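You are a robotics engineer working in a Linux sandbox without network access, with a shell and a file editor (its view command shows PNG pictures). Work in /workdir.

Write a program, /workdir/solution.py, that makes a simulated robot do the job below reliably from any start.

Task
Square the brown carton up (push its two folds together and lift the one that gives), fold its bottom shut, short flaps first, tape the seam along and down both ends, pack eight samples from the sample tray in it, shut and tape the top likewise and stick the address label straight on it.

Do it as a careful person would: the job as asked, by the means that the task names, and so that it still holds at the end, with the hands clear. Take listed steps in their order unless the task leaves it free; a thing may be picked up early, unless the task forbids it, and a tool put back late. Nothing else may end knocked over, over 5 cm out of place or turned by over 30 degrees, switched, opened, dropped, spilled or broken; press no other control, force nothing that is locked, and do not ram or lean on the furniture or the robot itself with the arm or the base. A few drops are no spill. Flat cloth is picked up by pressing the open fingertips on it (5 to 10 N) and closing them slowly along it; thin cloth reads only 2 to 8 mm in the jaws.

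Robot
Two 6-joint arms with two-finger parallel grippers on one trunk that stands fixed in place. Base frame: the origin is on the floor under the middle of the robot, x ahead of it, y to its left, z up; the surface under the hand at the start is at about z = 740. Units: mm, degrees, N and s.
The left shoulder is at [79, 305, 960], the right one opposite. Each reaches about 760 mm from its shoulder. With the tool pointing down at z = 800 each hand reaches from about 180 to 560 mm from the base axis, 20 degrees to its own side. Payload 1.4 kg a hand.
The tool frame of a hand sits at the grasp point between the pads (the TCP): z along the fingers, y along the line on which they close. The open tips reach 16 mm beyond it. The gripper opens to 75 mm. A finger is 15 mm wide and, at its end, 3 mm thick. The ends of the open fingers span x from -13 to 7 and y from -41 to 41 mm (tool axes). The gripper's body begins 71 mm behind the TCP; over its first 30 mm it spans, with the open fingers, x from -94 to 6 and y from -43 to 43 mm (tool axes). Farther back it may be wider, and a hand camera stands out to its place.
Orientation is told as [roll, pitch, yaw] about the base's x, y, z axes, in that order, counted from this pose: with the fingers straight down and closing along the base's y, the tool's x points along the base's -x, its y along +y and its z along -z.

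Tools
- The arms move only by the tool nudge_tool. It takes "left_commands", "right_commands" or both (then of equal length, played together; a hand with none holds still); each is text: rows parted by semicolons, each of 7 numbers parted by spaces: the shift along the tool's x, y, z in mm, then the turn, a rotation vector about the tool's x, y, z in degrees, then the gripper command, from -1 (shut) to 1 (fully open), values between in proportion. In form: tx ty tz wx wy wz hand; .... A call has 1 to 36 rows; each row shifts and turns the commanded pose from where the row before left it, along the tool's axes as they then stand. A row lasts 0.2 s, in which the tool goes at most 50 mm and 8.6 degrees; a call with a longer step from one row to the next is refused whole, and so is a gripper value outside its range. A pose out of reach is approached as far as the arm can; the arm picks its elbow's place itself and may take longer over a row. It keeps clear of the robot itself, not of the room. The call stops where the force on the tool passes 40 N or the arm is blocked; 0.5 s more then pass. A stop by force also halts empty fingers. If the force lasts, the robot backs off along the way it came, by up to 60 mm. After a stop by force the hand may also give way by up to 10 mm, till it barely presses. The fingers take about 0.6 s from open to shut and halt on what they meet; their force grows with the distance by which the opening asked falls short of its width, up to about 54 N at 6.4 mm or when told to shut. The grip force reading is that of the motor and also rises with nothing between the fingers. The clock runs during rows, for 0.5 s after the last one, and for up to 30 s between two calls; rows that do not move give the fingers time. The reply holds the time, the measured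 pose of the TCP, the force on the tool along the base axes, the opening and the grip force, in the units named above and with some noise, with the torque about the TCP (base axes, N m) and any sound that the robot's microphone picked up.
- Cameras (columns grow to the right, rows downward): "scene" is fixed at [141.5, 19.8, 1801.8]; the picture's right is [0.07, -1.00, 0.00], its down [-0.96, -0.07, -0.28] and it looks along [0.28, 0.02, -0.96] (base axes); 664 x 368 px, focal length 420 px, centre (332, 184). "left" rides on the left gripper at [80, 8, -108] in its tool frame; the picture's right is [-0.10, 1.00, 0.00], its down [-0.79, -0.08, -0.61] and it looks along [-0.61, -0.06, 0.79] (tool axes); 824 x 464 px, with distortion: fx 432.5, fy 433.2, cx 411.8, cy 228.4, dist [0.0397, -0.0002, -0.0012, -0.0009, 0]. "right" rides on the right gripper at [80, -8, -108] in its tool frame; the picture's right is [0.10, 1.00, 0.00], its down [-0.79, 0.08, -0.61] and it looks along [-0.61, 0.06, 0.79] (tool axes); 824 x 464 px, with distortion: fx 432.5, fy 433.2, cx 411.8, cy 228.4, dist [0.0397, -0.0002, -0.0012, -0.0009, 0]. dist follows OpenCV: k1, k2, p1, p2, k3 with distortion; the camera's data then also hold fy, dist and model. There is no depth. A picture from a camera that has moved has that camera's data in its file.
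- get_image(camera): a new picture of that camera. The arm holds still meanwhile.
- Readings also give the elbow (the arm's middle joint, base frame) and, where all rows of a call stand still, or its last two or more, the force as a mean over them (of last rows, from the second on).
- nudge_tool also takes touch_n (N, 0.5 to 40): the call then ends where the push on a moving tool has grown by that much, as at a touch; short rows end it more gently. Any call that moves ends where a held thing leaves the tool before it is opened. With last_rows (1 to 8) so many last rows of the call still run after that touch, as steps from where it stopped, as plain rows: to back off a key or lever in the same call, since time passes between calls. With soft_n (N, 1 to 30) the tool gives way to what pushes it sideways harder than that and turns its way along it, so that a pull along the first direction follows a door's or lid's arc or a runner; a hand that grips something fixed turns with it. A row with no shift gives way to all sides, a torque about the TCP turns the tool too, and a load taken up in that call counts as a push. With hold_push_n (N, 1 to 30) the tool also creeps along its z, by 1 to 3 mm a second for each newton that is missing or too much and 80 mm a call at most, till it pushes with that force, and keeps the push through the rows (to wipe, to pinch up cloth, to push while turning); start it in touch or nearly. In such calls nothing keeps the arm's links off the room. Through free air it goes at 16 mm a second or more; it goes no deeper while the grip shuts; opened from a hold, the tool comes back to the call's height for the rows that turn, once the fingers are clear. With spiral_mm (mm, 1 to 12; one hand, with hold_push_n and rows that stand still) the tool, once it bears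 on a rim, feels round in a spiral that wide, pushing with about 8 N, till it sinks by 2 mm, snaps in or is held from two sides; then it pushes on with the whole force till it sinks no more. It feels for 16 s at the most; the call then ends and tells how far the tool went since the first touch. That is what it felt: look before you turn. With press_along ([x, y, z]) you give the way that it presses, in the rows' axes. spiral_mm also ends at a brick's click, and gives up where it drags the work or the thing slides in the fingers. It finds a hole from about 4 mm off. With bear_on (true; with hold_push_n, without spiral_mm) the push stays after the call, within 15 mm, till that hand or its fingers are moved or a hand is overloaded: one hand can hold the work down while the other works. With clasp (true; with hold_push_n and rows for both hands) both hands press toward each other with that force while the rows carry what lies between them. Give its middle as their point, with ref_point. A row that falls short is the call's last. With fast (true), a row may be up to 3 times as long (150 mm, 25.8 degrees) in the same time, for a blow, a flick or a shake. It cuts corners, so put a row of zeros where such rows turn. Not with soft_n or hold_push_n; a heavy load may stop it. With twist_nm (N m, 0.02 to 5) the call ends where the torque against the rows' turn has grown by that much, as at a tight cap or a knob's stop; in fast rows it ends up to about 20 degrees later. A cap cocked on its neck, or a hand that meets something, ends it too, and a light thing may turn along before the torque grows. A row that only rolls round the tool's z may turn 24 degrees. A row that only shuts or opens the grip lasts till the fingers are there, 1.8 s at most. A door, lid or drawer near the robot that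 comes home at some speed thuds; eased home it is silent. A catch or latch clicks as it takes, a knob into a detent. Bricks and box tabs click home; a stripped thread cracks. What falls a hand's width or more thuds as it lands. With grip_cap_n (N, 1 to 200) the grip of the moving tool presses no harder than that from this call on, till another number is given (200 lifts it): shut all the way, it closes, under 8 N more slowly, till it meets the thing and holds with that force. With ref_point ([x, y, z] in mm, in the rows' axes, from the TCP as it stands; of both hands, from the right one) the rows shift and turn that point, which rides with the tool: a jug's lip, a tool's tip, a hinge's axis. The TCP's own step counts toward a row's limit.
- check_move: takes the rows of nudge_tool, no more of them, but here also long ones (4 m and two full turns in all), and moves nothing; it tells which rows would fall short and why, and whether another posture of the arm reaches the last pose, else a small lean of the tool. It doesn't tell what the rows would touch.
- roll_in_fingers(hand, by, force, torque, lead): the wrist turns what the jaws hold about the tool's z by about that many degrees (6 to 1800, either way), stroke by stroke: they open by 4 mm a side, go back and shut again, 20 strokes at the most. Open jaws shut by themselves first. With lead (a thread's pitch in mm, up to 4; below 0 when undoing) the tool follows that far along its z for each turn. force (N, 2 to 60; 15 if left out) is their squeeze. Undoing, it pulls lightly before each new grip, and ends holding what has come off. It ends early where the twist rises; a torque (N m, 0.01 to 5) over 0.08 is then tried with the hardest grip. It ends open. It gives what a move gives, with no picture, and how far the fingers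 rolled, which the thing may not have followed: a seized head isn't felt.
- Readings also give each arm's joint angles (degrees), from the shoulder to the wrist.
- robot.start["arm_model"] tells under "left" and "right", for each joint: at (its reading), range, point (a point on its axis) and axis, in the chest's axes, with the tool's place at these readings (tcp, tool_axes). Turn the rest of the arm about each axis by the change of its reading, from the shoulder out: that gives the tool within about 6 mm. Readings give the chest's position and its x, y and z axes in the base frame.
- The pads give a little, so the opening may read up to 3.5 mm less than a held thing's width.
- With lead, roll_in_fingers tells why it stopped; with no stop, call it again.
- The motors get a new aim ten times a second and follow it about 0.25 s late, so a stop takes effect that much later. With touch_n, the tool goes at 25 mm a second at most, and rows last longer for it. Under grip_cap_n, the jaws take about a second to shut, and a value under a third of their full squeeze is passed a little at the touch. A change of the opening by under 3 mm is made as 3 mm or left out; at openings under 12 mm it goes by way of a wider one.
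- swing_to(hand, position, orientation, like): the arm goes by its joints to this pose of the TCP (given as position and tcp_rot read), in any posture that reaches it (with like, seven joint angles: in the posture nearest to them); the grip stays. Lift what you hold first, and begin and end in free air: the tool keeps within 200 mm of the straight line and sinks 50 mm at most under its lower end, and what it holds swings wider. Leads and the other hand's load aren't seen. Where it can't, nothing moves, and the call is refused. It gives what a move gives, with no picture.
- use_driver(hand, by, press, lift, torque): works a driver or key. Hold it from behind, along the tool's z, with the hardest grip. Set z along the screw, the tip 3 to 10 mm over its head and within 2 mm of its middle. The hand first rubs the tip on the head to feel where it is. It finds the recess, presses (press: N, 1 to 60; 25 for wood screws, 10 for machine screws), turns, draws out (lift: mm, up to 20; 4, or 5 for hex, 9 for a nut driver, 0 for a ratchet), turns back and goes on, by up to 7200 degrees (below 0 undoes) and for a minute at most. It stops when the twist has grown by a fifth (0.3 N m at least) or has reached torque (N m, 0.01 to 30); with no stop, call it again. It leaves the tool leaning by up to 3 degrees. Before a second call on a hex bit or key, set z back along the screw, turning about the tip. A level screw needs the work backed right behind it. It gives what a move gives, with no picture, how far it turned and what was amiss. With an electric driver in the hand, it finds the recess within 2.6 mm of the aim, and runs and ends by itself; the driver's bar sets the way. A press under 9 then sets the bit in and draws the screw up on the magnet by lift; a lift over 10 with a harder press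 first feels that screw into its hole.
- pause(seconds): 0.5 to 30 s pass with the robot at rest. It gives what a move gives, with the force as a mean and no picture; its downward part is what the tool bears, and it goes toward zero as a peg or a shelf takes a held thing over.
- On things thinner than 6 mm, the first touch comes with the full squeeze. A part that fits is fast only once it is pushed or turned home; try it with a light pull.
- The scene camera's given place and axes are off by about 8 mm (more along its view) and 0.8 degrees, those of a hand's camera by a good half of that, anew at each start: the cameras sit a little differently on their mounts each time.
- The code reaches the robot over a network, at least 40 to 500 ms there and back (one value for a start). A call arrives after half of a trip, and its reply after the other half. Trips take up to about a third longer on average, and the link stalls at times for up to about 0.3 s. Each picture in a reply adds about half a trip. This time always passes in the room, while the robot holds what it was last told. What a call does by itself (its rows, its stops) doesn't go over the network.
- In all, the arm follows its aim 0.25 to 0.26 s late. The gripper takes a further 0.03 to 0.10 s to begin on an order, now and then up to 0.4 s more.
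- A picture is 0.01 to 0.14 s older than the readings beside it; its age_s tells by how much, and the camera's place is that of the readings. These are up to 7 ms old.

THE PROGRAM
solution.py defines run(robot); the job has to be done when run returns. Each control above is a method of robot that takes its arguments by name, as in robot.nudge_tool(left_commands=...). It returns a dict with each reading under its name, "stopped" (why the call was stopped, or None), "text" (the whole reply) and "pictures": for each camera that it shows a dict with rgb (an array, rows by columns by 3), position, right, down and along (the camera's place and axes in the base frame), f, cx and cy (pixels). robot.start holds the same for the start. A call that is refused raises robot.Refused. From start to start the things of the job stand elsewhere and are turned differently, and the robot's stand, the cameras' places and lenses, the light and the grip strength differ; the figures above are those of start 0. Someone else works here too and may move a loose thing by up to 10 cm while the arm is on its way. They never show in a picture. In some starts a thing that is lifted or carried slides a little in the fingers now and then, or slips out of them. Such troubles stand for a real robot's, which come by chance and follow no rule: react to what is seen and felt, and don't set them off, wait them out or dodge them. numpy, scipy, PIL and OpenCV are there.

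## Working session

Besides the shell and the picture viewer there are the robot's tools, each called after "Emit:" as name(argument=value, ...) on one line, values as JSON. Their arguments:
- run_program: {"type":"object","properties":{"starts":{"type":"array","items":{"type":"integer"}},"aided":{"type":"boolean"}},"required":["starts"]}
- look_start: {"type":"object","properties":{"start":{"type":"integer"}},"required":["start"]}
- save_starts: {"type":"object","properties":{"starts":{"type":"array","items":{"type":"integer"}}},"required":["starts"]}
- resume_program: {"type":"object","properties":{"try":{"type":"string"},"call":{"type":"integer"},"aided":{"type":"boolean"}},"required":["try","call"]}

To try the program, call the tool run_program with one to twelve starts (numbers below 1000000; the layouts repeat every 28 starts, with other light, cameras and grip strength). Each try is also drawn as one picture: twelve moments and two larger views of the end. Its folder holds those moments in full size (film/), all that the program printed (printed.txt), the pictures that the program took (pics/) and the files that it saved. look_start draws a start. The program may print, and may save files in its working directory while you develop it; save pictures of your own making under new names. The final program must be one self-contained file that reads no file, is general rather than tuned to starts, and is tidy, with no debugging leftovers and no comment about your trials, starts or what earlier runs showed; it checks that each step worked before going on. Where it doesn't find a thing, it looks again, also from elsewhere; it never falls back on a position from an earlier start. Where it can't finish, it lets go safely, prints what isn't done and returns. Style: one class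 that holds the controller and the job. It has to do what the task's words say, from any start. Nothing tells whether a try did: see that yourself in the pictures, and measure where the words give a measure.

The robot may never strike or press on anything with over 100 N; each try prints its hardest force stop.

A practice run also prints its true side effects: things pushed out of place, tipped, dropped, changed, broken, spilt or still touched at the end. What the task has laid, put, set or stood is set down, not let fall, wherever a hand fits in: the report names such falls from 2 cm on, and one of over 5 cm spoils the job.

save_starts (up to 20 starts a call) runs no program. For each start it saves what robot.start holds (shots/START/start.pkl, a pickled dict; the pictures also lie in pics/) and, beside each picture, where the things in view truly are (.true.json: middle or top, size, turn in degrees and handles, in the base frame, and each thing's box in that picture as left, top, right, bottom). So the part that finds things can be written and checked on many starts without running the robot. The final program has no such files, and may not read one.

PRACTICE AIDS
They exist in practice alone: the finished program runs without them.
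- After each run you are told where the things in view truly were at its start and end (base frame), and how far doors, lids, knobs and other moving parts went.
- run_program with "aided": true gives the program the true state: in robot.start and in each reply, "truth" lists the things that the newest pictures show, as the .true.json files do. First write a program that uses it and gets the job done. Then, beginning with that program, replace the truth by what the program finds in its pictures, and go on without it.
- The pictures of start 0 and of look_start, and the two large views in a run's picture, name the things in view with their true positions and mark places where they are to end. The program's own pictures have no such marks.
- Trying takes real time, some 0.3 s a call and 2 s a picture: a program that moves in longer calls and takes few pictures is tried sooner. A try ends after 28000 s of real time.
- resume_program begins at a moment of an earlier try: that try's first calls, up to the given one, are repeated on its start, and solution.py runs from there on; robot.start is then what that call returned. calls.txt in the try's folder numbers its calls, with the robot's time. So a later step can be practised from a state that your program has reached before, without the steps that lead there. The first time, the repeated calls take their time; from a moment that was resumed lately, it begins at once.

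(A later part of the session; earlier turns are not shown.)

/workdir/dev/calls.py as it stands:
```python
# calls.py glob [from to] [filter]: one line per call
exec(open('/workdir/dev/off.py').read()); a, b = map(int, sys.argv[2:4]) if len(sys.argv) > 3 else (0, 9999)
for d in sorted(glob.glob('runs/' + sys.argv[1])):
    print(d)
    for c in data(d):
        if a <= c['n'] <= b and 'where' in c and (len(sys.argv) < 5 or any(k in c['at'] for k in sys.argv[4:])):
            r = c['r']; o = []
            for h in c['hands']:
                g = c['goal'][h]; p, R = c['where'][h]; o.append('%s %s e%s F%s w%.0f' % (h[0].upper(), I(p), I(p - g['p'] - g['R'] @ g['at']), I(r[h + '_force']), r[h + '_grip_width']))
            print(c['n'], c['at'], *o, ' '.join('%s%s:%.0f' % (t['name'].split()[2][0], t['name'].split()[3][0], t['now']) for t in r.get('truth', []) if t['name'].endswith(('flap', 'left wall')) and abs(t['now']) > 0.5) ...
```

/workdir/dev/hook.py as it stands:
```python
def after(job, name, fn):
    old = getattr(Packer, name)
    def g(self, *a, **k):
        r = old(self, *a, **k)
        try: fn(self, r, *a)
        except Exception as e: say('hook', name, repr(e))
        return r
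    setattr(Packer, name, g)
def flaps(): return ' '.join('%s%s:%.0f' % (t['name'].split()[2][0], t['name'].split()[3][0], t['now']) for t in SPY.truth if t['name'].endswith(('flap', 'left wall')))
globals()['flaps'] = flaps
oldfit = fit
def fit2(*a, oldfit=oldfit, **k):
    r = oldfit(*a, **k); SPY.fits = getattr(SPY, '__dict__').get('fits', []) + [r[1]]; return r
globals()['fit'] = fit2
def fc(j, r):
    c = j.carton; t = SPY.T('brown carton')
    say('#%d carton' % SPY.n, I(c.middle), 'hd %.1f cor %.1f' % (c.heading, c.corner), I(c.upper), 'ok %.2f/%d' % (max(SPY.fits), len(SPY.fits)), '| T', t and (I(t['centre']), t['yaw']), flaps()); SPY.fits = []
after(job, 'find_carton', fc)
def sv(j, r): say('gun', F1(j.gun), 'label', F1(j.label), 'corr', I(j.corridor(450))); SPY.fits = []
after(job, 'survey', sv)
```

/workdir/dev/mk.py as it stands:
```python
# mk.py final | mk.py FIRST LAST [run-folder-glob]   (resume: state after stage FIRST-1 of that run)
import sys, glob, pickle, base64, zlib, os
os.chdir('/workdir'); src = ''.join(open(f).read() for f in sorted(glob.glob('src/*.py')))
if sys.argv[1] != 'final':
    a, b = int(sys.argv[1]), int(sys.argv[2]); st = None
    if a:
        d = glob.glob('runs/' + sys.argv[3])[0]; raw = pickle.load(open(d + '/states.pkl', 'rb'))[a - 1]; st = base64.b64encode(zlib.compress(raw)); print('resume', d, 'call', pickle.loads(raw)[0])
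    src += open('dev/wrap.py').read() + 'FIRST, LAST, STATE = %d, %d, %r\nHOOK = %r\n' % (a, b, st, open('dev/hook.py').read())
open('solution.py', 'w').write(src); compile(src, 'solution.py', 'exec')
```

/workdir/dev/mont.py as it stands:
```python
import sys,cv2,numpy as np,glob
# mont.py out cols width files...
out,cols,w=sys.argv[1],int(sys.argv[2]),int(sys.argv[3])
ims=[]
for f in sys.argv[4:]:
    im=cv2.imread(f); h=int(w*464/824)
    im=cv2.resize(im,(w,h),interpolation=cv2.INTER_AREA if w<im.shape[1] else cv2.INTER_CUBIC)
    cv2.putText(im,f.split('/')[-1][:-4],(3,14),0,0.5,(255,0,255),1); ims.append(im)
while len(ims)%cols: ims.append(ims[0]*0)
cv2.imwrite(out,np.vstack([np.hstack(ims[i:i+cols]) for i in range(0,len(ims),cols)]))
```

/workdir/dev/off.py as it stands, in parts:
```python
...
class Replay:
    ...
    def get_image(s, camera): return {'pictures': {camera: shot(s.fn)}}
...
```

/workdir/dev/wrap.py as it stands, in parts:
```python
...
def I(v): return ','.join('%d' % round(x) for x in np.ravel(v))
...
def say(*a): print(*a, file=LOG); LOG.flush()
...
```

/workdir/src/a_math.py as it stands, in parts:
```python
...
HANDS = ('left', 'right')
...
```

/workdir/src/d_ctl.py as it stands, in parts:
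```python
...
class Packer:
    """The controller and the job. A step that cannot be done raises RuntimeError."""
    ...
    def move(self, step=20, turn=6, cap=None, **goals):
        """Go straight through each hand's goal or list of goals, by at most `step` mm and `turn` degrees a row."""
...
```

Emit:
run_program(starts=[7,16,22], aided=true)

```text
start 7: the program ran to its end; ended at 183 s after 88 calls; force stops 0; side effects: none; picture: runs/056_start7/film.png
truly, at the start (base frame, mm): brown carton middle [296.0, 117.0, 742.0], turned -92.0 degrees; sample middle [356.0, 474.0, 768.0], turned -102.0 degrees; brown carton inside top [246.0, 119.0, 818.0], turned -92.0 degrees; sample middle [508.0, 437.0, 768.0], turned -99.0 degrees; sample middle [487.0, 356.0, 768.0], turned -92.0 degrees; sample middle [336.0, 393.0, 768.0], turned -95.0 degrees; sample middle [412.0, 374.0, 768.0], turned -106.0 degrees; sample middle [432.0, 456.0, 768.0], turned -113.0 degrees; sample middle [280.0, 493.0, 768.0], turned -116.0 degrees; sample middle [260.0, 411.0, 768.0], turned -109.0 degrees; address label middle [385.0, -414.0, 820.0], turned -90.0 degrees; brown carton back wall middle [289.0, -33.0, 751.0], turned to 178.0 degrees (shut 90.0, open 0.0); brown carton back bottom flap middle [195.0, -29.0, 751.0], turned to 0.0 degrees (shut 90.0, open 0.0); brown carton back top flap middle [383.0, -37.0, 751.0], turned to 0.0 degrees (shut 90.0, open 0.0); brown carton front bottom flap middle [202.0, 121.0, 742.0], turned to 0.0 degrees (shut 90.0, open 0.0); brown carton left wall middle [297.0, 152.0, 748.0], turned to 2.0 degrees (shut 90.0, open 0.0)
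truly, at the end (base frame, mm): sample middle [356.0, 474.0, 768.0], turned -102.0 degrees; brown carton inside top [389.0, 100.0, 818.0], turned -92.0 degrees; sample middle [508.0, 437.0, 768.0], turned -99.0 degrees; sample middle [487.0, 356.0, 768.0], turned -92.0 degrees; sample middle [336.0, 393.0, 768.0], turned -95.0 degrees; sample middle [412.0, 374.0, 768.0], turned -106.0 degrees; sample middle [432.0, 456.0, 768.0], turned -113.0 degrees; sample middle [280.0, 493.0, 768.0], turned -116.0 degrees; sample middle [260.0, 411.0, 768.0], turned -109.0 degrees; brown carton left wall middle [439.0, 133.0, 748.0], turned to 2.0 degrees (shut 90.0, open 0.0); brown carton back wall middle [434.0, -52.0, 751.0], turned to 178.0 degrees (shut 90.0, open 0.0); brown carton left top flap middle [529.0, 131.0, 748.0], turned to 0.0 degrees (shut 90.0, open 0.0); brown carton back top flap middle [528.0, -54.0, 751.0], turned to 0.0 degrees (shut 90.0, open 0.0); brown carton front top flap middle [532.0, 95.0, 742.0], turned to 0.0 degrees (shut 90.0, open 0.0); brown carton left bottom flap middle [350.0, 136.0, 748.0], turned to 0.0 degrees (shut 90.0, open 0.0); brown carton back bottom flap middle [340.0, -49.0, 751.0], turned to 0.0 degrees (shut 90.0, open 0.0)
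truly, parts that move: brown carton back wall turns from 90 (shut) to 0 (open) degrees: 178 at the start, 178 to 178 on the way, 178 at the end; brown carton back bottom flap turns from 90 (shut) to 0 (open) degrees: 0 at the start, 0 to 0 on the way, 0 at the end; brown carton back top flap turns from 90 (shut) to 0 (open) degrees: 0 at the start, 0 to 0 on the way, 0 at the end; brown carton front bottom flap turns from 90 (shut) to 0 (open) degrees: 0 at the start, 0 to 0 on the way, 0 at the end; brown carton left wall turns from 90 (shut) to 0 (open) degrees: 2 at the start, 2 to 2 on the way, 2 at the end; brown carton left top flap turns from 90 (shut) to 0 (open) degrees: 0 at the start, 0 to 0 on the way, 0 at the end; brown carton front top flap turns from 90 (shut) to 0 (open) degrees: 0 at the start, 0 to 0 on the way, 0 at the end; brown carton right top flap turns from 90 (shut) to 0 (open) degrees: -0 at the start, -0 to -0 on the way, -0 at the end
FAIL #85 RuntimeError('the flat carton does not slide into place') [('square_up', 782), ('line_up', 742)]

start 16: the program ran to its end; ended at 231 s after 107 calls; force stops 0; side effects: none; picture: runs/056_start16/film.png
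truly, at the start (base frame, mm): brown carton middle [512.0, 199.0, 742.0], turned -78.0 degrees; sample middle [667.0, 436.0, 768.0], turned -71.0 degrees; brown carton inside top [463.0, 188.0, 818.0], turned -78.0 degrees; sample middle [435.0, 407.0, 768.0], turned -88.0 degrees; sample middle [512.0, 417.0, 768.0], turned -74.0 degrees; sample middle [657.0, 519.0, 768.0], turned -78.0 degrees; sample middle [425.0, 491.0, 768.0], turned -95.0 degrees; sample middle [579.0, 510.0, 768.0], turned -92.0 degrees; sample middle [590.0, 426.0, 768.0], turned -85.0 degrees; sample middle [502.0, 500.0, 768.0], turned -81.0 degrees; address label middle [535.0, -364.0, 820.0], turned -90.0 degrees; brown carton back bottom flap middle [451.0, 33.0, 751.0], turned to 0.0 degrees (shut 90.0, open 0.0); brown carton right bottom flap middle [462.0, -1.0, 744.0], turned to -0.0 degrees (shut 90.0, open 0.0); brown carton front bottom flap middle [420.0, 179.0, 742.0], turned to 0.0 degrees (shut 90.0, open 0.0); brown carton left bottom flap middle [417.0, 214.0, 748.0], turned to 0.0 degrees (shut 90.0, open 0.0); brown carton back wall middle [543.0, 52.0, 751.0], turned to 178.0 degrees (shut 90.0, open 0.0)
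truly, at the end (base frame, mm): brown carton middle [467.0, 152.0, 742.0], turned -95.0 degrees; sample middle [667.0, 436.0, 768.0], turned -71.0 degrees; sample middle [435.0, 407.0, 768.0], turned -88.0 degrees; sample middle [512.0, 417.0, 768.0], turned -74.0 degrees; sample middle [657.0, 519.0, 768.0], turned -78.0 degrees; sample middle [425.0, 491.0, 768.0], turned -95.0 degrees; sample middle [579.0, 510.0, 768.0], turned -92.0 degrees; sample middle [590.0, 426.0, 768.0], turned -85.0 degrees; sample middle [502.0, 500.0, 768.0], turned -81.0 degrees; address label middle [535.0, -364.0, 820.0], turned -90.0 degrees; brown carton back bottom flap middle [367.0, 86.0, 875.0], turned to 0.0 degrees (shut 90.0, open 0.0); brown carton back wall middle [461.0, 78.0, 875.0], turned to 120.1 degrees (shut 90.0, open 0.0); brown carton right bottom flap middle [365.0, 12.0, 808.0], turned to 1.3 degrees (shut 90.0, open 0.0); brown carton left bottom flap middle [384.0, 233.0, 809.0], turned to 1.4 degrees (shut 90.0, open 0.0); brown carton front bottom flap middle [374.0, 161.0, 742.0], turned to 0.3 degrees (shut 90.0, open 0.0); brown carton right wall middle [454.0, 4.0, 808.0], turned to 59.9 degrees (shut 90.0, open 0.0)
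truly, parts that move: brown carton back bottom flap turns from 90 (shut) to 0 (open) degrees: 0 at the start, 0 to 0 on the way, 0 at the end; brown carton right bottom flap turns from 90 (shut) to 0 (open) degrees: -0 at the start, -0 to 2.7 on the way, 1.3 at the end; brown carton front bottom flap turns from 90 (shut) to 0 (open) degrees: 0 at the start, 0 to 0.3 on the way, 0.3 at the end; brown carton left bottom flap turns from 90 (shut) to 0 (open) degrees: 0 at the start, 0 to 2.2 on the way, 1.4 at the end; brown carton back wall turns from 90 (shut) to 0 (open) degrees: 178 at the start, 45 to 178 on the way, 120.1 at the end; brown carton left wall turns from 90 (shut) to 0 (open) degrees: 2 at the start, 2 to 106 on the way, 59.9 at the end; brown carton left top flap turns from 90 (shut) to 0 (open) degrees: 0 at the start, 0 to 2.2 on the way, 1.3 at the end; brown carton front top flap turns from 90 (shut) to 0 (open) degrees: 0 at the start, 0 to 0 on the way, 0 at the end
FAIL #104 RuntimeError('the carton does not show as it should') [('stand_up', 812), ('tip_over', 809), ('g', 4), ('find_carton', 711)]

start 22: the program ran to its end; ended at 212 s after 107 calls; force stops 0; side effects: none; picture: runs/056_start22/film.png
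truly, at the start (base frame, mm): brown carton middle [409.0, 0.0, 742.0], turned -80.0 degrees; sample middle [466.0, 299.0, 768.0], turned -114.0 degrees; brown carton inside top [360.0, -8.0, 818.0], turned -80.0 degrees; sample middle [294.0, 258.0, 768.0], turned -110.0 degrees; sample middle [391.0, 319.0, 768.0], turned -103.0 degrees; sample middle [315.0, 339.0, 768.0], turned -117.0 degrees; sample middle [369.0, 238.0, 768.0], turned -96.0 degrees; sample middle [520.0, 198.0, 768.0], turned -93.0 degrees; sample middle [444.0, 218.0, 768.0], turned -107.0 degrees; sample middle [541.0, 279.0, 768.0], turned -100.0 degrees; address label middle [385.0, -514.0, 820.0], turned -90.0 degrees; brown carton front bottom flap middle [316.0, -16.0, 742.0], turned to 0.0 degrees (shut 90.0, open 0.0); brown carton left bottom flap middle [314.0, 19.0, 748.0], turned to 0.0 degrees (shut 90.0, open 0.0); sample tray middle [417.0, 268.0, 746.0], turned -105.0 degrees; brown carton back bottom flap middle [342.0, -164.0, 751.0], turned to 0.0 degrees (shut 90.0, open 0.0); brown carton left wall middle [403.0, 35.0, 748.0], turned to 2.0 degrees (shut 90.0, open 0.0)
truly, at the end (base frame, mm): brown carton middle [441.0, -49.0, 742.0], turned -91.0 degrees; sample middle [466.0, 299.0, 768.0], turned -114.0 degrees; sample middle [294.0, 258.0, 768.0], turned -110.0 degrees; sample middle [391.0, 319.0, 768.0], turned -103.0 degrees; sample middle [315.0, 339.0, 768.0], turned -117.0 degrees; sample middle [369.0, 238.0, 768.0], turned -96.0 degrees; sample middle [520.0, 198.0, 768.0], turned -93.0 degrees; sample middle [444.0, 218.0, 768.0], turned -107.0 degrees; sample middle [541.0, 279.0, 768.0], turned -100.0 degrees; address label middle [385.0, -514.0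, 820.0], turned -90.0 degrees; brown carton back bottom flap middle [347.0, -125.0, 874.0], turned to 0.1 degrees (shut 90.0, open 0.0); brown carton back wall middle [441.0, -126.0, 874.0], turned to 120.8 degrees (shut 90.0, open 0.0); brown carton left bottom flap middle [352.0, 24.0, 809.0], turned to 1.4 degrees (shut 90.0, open 0.0); brown carton right bottom flap middle [350.0, -197.0, 808.0], turned to 1.3 degrees (shut 90.0, open 0.0); brown carton left wall middle [442.0, 24.0, 809.0], turned to 59.2 degrees (shut 90.0, open 0.0); brown carton right wall middle [440.0, -199.0, 807.0], turned to 59.2 degrees (shut 90.0, open 0.0)
truly, parts that move: brown carton front bottom flap turns from 90 (shut) to 0 (open) degrees: 0 at the start, 0 to 0.2 on the way, 0.1 at the end; brown carton left bottom flap turns from 90 (shut) to 0 (open) degrees: 0 at the start, 0 to 1.7 on the way, 1.4 at the end; brown carton back bottom flap turns from 90 (shut) to 0 (open) degrees: 0 at the start, 0 to 0.1 on the way, 0.1 at the end; brown carton left wall turns from 90 (shut) to 0 (open) degrees: 2 at the start, 2 to 104.9 on the way, 59.2 at the end; brown carton back wall turns from 90 (shut) to 0 (open) degrees: 178 at the start, 45 to 178 on the way, 120.8 at the end; brown carton back top flap turns from 90 (shut) to 0 (open) degrees: 0 at the start, 0 to 0.1 on the way, 0.1 at the end; brown carton right top flap turns from 90 (shut) to 0 (open) degrees: -0 at the start, -0 to -0 on the way, -0 at the end; brown carton right wall turns from 90 (shut) to 0 (open) degrees: 2 at the start, 2 to 135 on the way, 59.2 at the end
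FAIL #104 RuntimeError('the carton does not show as it should') [('stand_up', 812), ('tip_over', 809), ('g', 4), ('find_carton', 711)]
```

```bash
cd /workdir; tail -n 20 runs/056*/log.txt | cut -c1-170
```

```text
==> runs/056_start16/log.txt <==
== 0 survey #0 t0
gun 518.8,-214.5,0.6 label 528.5,-360.9,0.1 corr -144,353
== 1 square #60 t96
#64 carton 519,127,746 hd -78.2 cor 2.0 0,0,0,0 ok 0.97/1 | T ('512,199,742', -78.0) lb:0 bb:0 fb:0 lw:2
#70 carton 461,103,746 hd -88.8 cor 2.0 0,0,0,0 ok 0.94/1 | T ('469,175,742', -89.0) lb:0 bb:0 fb:0 lw:2
#87 carton 466,112,818 hd -90.3 cor 89.8 0,0,0,0 ok 0.92/1 | T ('474,110,742', -90.0) bb:0 rb:-0 lb:-0 lw:90
== 2 stand #87 t191
FAIL #104 RuntimeError('the carton does not show as it should') [('stand_up', 812), ('tip_over', 809), ('g', 4), ('find_carton', 711)]

==> runs/056_start22/log.txt <==
== 0 survey #0 t0
gun 357.6,-373.1,-0.1 label 365.2,-519.8,-0.6 corr -332,128
== 1 square #60 t86
#64 carton 407,-81,746 hd -81.0 cor 2.0 0,0,0,0 ok 1.00/1 | T None lb:0 bb:0 lw:2 fb:0 lt:0
#70 carton 439,-84,746 hd -89.9 cor 2.0 0,0,0,0 ok 0.97/1 | T ('453,-2,742', -89.0) lb:0 bb:0 fb:0 lw:2
#87 carton 438,-82,818 hd -91.3 cor 88.9 0,0,0,0 ok 0.93/1 | T ('454,-74,742', -91.0) bb:0 lb:0 rb:-0 lw:89
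== 2 stand #87 t175
FAIL #104 RuntimeError('the carton does not show as it should') [('stand_up', 812), ('tip_over', 809), ('g', 4), ('find_carton', 711)]

==> runs/056_start7/log.txt <==
== 0 survey #0 t0
gun 369.8,-272.6,-0.1 label 377.7,-419.4,-0.4 corr -228,287
== 1 square #60 t94
#64 carton 290,37,746 hd -93.1 cor 2.0 0,0,0,0 ok 0.81/1 | T ('296,117,742', -92.0) lb:0 fb:0 bb:0 lw:2
#71 carton 422,20,746 hd -93.9 cor 2.0 0,0,0,0 ok 0.99/10 | T ('429,100,742', -93.0) rb:-0 bb:0 lb:0 fb:0
#77 carton 427,19,746 hd -93.1 cor 2.0 0,0,0,0 ok 0.99/1 | T ('433,99,742', -92.0) lb:0 fb:0 bb:0 lw:2
#83 carton 431,19,746 hd -92.7 cor 2.0 0,0,0,0 ok 0.98/1 | T ('436,99,742', -92.0) lb:0 fb:0 bb:0 lw:2
FAIL #85 RuntimeError('the flat carton does not slide into place') [('square_up', 782), ('line_up', 742)]
```

```bash
cd /workdir; python3 dev/calls.py 056_start22 65 93; python3 dev/calls.py 056_start7 65 73; d=runs/056_start22; ls $d/film; python3 dev/mont.py tmp/a.png 2 600 $(ls $d/film/* | sed -n '10,11p')
```

```text
runs/056_start22
65 line_up:740 L 393,28,782 e0,0,2 F0,0,1 w30 R 427,-188,784 e0,1,3 F0,0,1 w30 lw:2 
66 both:549 L 449,24,778 e-1,0,-2 F-1,0,-1 w30 R 449,-194,777 e-1,1,-3 F0,0,-1 w30 lw:2 
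67 find_carton:697 L 310,79,920 e-1,3,1 F1,-1,0 w74 R 278,-205,920 e1,-1,0 F1,0,1 w75 lw:2 
71 squeeze:763 L 427,116,770 e0,3,1 F0,0,0 w0 R 429,-282,773 e2,-1,4 F0,0,1 w0 lw:2 
72 both:549 L 429,111,743 e0,1,4 F1,1,12 w0 R 430,-279,741 e1,-1,2 F0,-1,9 w0 lw:2 
73 squeeze:766 L 428,111,744 e-1,1,-1 F1,1,0 w0 R 429,-278,748 e-1,0,-2 F1,-1,-1 w0 lw:2 
74 both:549 L 429,99,746 e0,-2,2 F-2,10,1 w0 R 428,-267,752 e-1,2,-1 F1,-10,-1 w0 lw:2 
75 both:549 L 428,98,746 e-1,-3,1 F-2,20,-1 w0 R 428,-267,755 e-2,2,-3 F0,-19,-2 w0 lw:3 
76 both:549 L 428,98,746 e0,-3,2 F2,18,-1 w0 R 428,-266,767 e-2,1,-3 F0,-19,0 w0 lw:8 
77 both:549 L 429,100,746 e0,-1,1 F3,13,3 w0 R 429,-259,793 e0,1,-3 F-1,-14,1 w0 lw:18 
78 both:549 L 430,29,746 e1,-1,2 F0,4,-2 w0 R 426,-165,892 e-3,-2,2 F-2,-4,4 w0 lw:105 lt:3 
79 squeeze:774 L 426,290,932 e-3,-1,-1 F2,0,0 w0  
80 squeeze:775 R 428,-85,853 e-1,-7,12 F-1,-5,18 w0  
81 squeeze:776  
82 squeeze:777 R 428,-243,889 e-1,-1,0 F-3,0,0 w0  
83 squeeze:778 R 429,-243,927 e0,-1,-2 F1,0,-1 w0  
84 find_carton:697 L 337,70,992 e0,1,1 F0,1,-1 w75 R 303,-201,992 e-3,1,-1 F2,0,1 w75 lw:89 
88 clasp:793 L 441,80,831 e-4,0,0 F-1,0,2 w50 R 437,-243,831 e-1,0,-1 F0,-1,3 w50 lw:89 lt:1 
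89 both:549 L 440,32,837 e0,1,3 F0,9,1 w50 R 435,-197,831 e-1,-1,-2 F1,-8,4 w50 lw:90 rb:2 lb:2 lt:1 
90 both:549 L 409,84,892 e-1,-12,9 F-3,-1,0 w50 R 412,-118,893 e2,13,9 F-4,1,0 w50 lw:56 lb:1 
91 both:549 L 409,105,869 e-1,-1,0 F1,0,0 w50 R 409,-139,869 e-1,2,0 F1,1,0 w50 rb:1 lw:42 
92 both:549 L 409,141,869 e-1,-1,1 F-2,0,-1 w50 R 410,-173,869 e0,2,1 F-2,0,0 w50 rb:1 
93 find_carton:697 L 288,131,1045 e-1,-1,1 F0,0,-1 w75 R 277,-159,1044 e-3,0,-2 F1,2,1 w75 rb:1 lb:1 
runs/056_start7
65 line_up:740 L 300,146,780 e1,-1,0 F0,-1,1 w30 R 287,-72,784 e0,1,3 F0,0,1 w30 lw:2 
66 both:549 L 447,127,758 e-3,0,-22 F1,-1,-2 w30 R 452,-89,768 e2,4,-12 F0,1,-1 w30 lw:2 
67 both:549 L 450,127,777 e0,0,-3 F0,0,0 w30 R 452,-89,786 e2,4,6 F1,0,-2 w30 lw:2 
68 find_carton:697 L 195,194,919 e3,1,0 F1,0,1 w75 R 215,-130,925 e4,2,4 F2,1,1 w75  
72 line_up:740 L 435,129,781 e2,0,0 F-1,0,0 w31 R 421,-85,790 e4,4,10 F-1,-1,1 w30 lw:2 
73 both:549 L 450,126,775 e0,-1,-5 F-1,0,0 w31 R 452,-87,785 e2,6,5 F0,1,-2 w30 lw:2 
00_0s.png
01_20s.png
02_33s.png
03_51s.png
04_67s.png
05_117s.png
06_128s.png
07_151s.png
08_171s.png
09_195s.png
10_204s.png
11_212s.png
```

View /workdir/tmp/a.png

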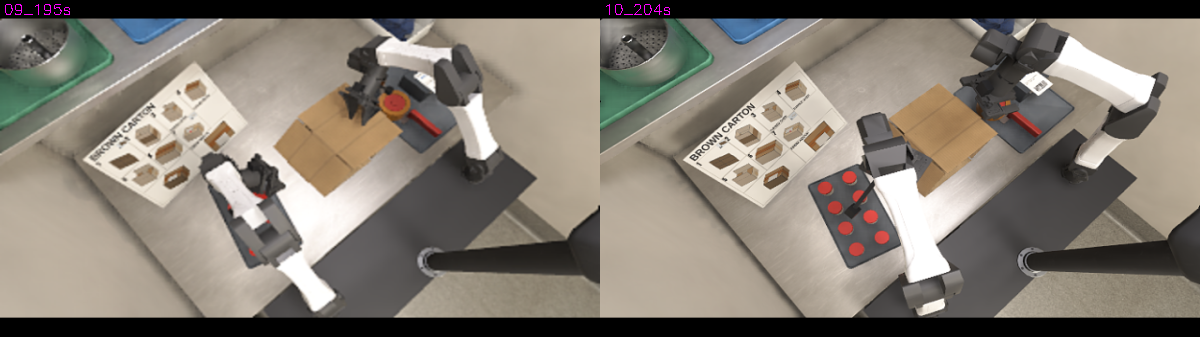

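```bash
cd /workdir; cp dev/hook.py dev/hook0.py; cat >> dev/hook.py <<'E'
def both(self, goal, stations, **options):
    for k, station in enumerate(stations):
        self.move(**{hand: [goal(hand, *station)] for hand in HANDS}, **options)
        if k in (1, 3, 5): self.robot.get_image(camera='left'); self.robot.get_image(camera='scene')
        say(SPY.n, *['%s %s' % (t['name'][13:], I(t['centre'])) for t in SPY.truth if t['name'].endswith(('wall', 'carton'))])
        if k == 9: raise KeyError
Packer.both = both
E
python3 dev/mk.py 2 2 056_start22
```

```text
resume runs/056_start22 call 87
```

Emit:
resume_program(try="056_start22", call=87, aided=true)

```text
start 22: the program ran to its end; ended at 200 s after 24 calls; force stops 0; side effects: fs carton back is still touched; picture: runs/057_start22/film.png
truly, at the start (base frame, mm): brown carton middle [409.0, 0.0, 742.0], turned -80.0 degrees; sample middle [466.0, 299.0, 768.0], turned -114.0 degrees; brown carton inside top [360.0, -8.0, 818.0], turned -80.0 degrees; sample middle [294.0, 258.0, 768.0], turned -110.0 degrees; sample middle [391.0, 319.0, 768.0], turned -103.0 degrees; sample middle [315.0, 339.0, 768.0], turned -117.0 degrees; sample middle [369.0, 238.0, 768.0], turned -96.0 degrees; sample middle [520.0, 198.0, 768.0], turned -93.0 degrees; sample middle [444.0, 218.0, 768.0], turned -107.0 degrees; sample middle [541.0, 279.0, 768.0], turned -100.0 degrees; address label middle [385.0, -514.0, 820.0], turned -90.0 degrees; brown carton front bottom flap middle [316.0, -16.0, 742.0], turned to 0.0 degrees (shut 90.0, open 0.0); brown carton left bottom flap middle [314.0, 19.0, 748.0], turned to 0.0 degrees (shut 90.0, open 0.0); sample tray middle [417.0, 268.0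, 746.0], turned -105.0 degrees; brown carton back bottom flap middle [342.0, -164.0, 751.0], turned to 0.0 degrees (shut 90.0, open 0.0); brown carton left wall middle [403.0, 35.0, 748.0], turned to 2.0 degrees (shut 90.0, open 0.0)
truly, at the end (base frame, mm): sample middle [466.0, 299.0, 768.0], turned -114.0 degrees; sample middle [391.0, 319.0, 768.0], turned -103.0 degrees; sample middle [315.0, 339.0, 768.0], turned -117.0 degrees; sample middle [369.0, 238.0, 768.0], turned -96.0 degrees; sample middle [541.0, 279.0, 768.0], turned -100.0 degrees; address label middle [385.0, -514.0, 820.0], turned -90.0 degrees; brown carton back wall middle [463.0, -88.0, 870.0], turned to 123.8 degrees (shut 90.0, open 0.0); brown carton back bottom flap middle [370.0, -89.0, 870.0], turned to 0.1 degrees (shut 90.0, open 0.0); brown carton right wall middle [464.0, -158.0, 805.0], turned to 56.2 degrees (shut 90.0, open 0.0); brown carton left wall middle [462.0, 65.0, 807.0], turned to 56.2 degrees (shut 90.0, open 0.0); brown carton right bottom flap middle [374.0, -158.0, 805.0], turned to 1.4 degrees (shut 90.0, open 0.0); brown carton left bottom flap middle [372.0, 63.0, 807.0], turned to 1.4 degrees (shut 90.0, open 0.0); brown carton back top flap middle [557.0, -88.0, 870.0], turned to 0.0 degrees (shut 90.0, open 0.0); brown carton left top flap middle [552.0, 65.0, 807.0], turned to 1.3 degrees (shut 90.0, open 0.0); brown carton front bottom flap middle [369.0, -6.0, 742.0], turned to 0.3 degrees (shut 90.0, open 0.0); sample tray middle [417.0, 268.0, 746.0], turned -105.0 degrees
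truly, parts that move: brown carton front bottom flap turns from 90 (shut) to 0 (open) degrees: 0 at the start, 0 to 0.3 on the way, 0.3 at the end; brown carton left bottom flap turns from 90 (shut) to 0 (open) degrees: 0 at the start, 0 to 2.5 on the way, 1.4 at the end; brown carton back bottom flap turns from 90 (shut) to 0 (open) degrees: 0 at the start, 0 to 0.1 on the way, 0.1 at the end; brown carton left wall turns from 90 (shut) to 0 (open) degrees: 2 at the start, 2 to 104.9 on the way, 56.2 at the end; brown carton back wall turns from 90 (shut) to 0 (open) degrees: 178 at the start, 45 to 178 on the way, 123.8 at the end; brown carton back top flap turns from 90 (shut) to 0 (open) degrees: 0 at the start, 0 to 0 on the way, 0 at the end; brown carton left top flap turns from 90 (shut) to 0 (open) degrees: 0 at the start, 0 to 2.7 on the way, 1.3 at the end; brown carton front top flap turns from 90 (shut) to 0 (open) degrees: 0 at the start, 0 to 0 on the way, 0 at the end
FAIL #108 KeyError() [('stand_up', 812), ('tip_over', 808), ('clasp', 795), ('both', 26)]
```

```bash
cd /workdir; python3 dev/calls.py '057*' ; cat runs/057*/log.txt;  python3 dev/mont.py tmp/a.png 3 500 $(ls runs/057*/pics/*.png | tail -11 | head -6)
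```

```text
runs/057_start22
88 clasp:793 L 442,80,832 e-4,0,0 F0,0,2 w50 R 437,-244,830 e-1,-1,-2 F0,0,3 w50 lw:89 lt:1 
89 both:23 L 441,34,837 e0,3,3 F-1,3,2 w50 R 435,-197,832 e-1,-2,-1 F-1,-3,3 w50 lw:90 rb:2 lb:2 lt:1 
90 both:23 L 442,33,837 e1,2,4 F-1,8,0 w50 R 436,-196,831 e0,-1,-3 F-1,-7,0 w50 lw:90 rb:2 lb:2 lt:1 
93 both:23 L 441,33,844 e0,2,-2 F2,7,-3 w50 R 436,-196,840 e1,-1,-6 F1,-7,-4 w50 lw:90 rb:2 lb:2 lt:1 
94 both:23 L 437,41,865 e-1,3,-2 F-1,7,-2 w50 R 431,-189,862 e-1,-1,-5 F0,-7,-2 w50 lw:89 rb:2 lb:2 lt:1 
97 both:23 L 434,48,883 e0,2,-2 F-1,6,-1 w50 R 429,-183,882 e-1,-1,-3 F0,-7,-2 w50 lw:88 rb:3 lb:2 lt:1 
98 both:23 L 425,43,905 e-5,-9,6 F0,2,0 w50 R 424,-167,900 e-3,8,2 F0,-3,-1 w50 rb:2 lw:65 lb:1 
101 both:23 L 423,48,918 e-4,-12,10 F-2,2,0 w50 R 420,-158,913 e-5,9,4 F-2,-1,-1 w50 rb:2 lw:67 lb:1 
102 both:23 L 420,54,923 e-4,-13,10 F-2,1,-1 w50 R 419,-147,920 e-3,12,8 F-2,0,0 w50 lw:77 rb:1 lb:1 
105 both:23 L 418,62,923 e-2,-13,11 F-4,0,0 w50 R 417,-141,920 e-1,12,8 F-3,0,0 w50 lw:77 rb:1 lb:1 
106 both:23 L 415,68,918 e-2,-13,10 F1,0,0 w50 R 413,-133,915 e-2,12,8 F0,-1,1 w50 lw:77 rb:1 lb:1 
107 both:23 L 414,77,909 e0,-12,11 F-3,0,0 w50 R 413,-125,906 e0,13,8 F-3,0,1 w50 lw:72 rb:1 lb:1 
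108 both:23 L 411,84,894 e1,-12,10 F-3,0,1 w50 R 412,-119,892 e2,12,9 F-4,0,1 w50 lw:56 rb:1 lb:1 
== 2 stand #87 t175
89  456,-76,742 left wall 457,36,819 back wall 456,-76,895
92  457,-76,742 left wall 458,36,819 back wall 457,-76,895
93  455,-76,749 left wall 457,36,826 back wall 457,-76,903
96  442,-68,757 left wall 452,43,832 back wall 460,-69,910
97  432,-62,773 left wall 448,50,845 back wall 466,-62,923
100  466,-51,785 left wall 462,49,818 back wall 466,-56,938
101  468,-20,769 left wall 459,78,818 back wall 470,-40,921
104  463,-5,742 left wall 462,90,817 back wall 463,-39,892
105  463,-5,742 left wall 462,90,817 back wall 463,-39,892
106  463,-5,742 left wall 462,90,817 back wall 463,-39,892
107  463,-5,742 back wall 463,-50,888 left wall 462,84,816
108  463,-5,742 back wall 463,-88,870 left wall 462,65,807
FAIL #108 KeyError() [('stand_up', 812), ('tip_over', 808), ('clasp', 795), ('both', 26)]
```

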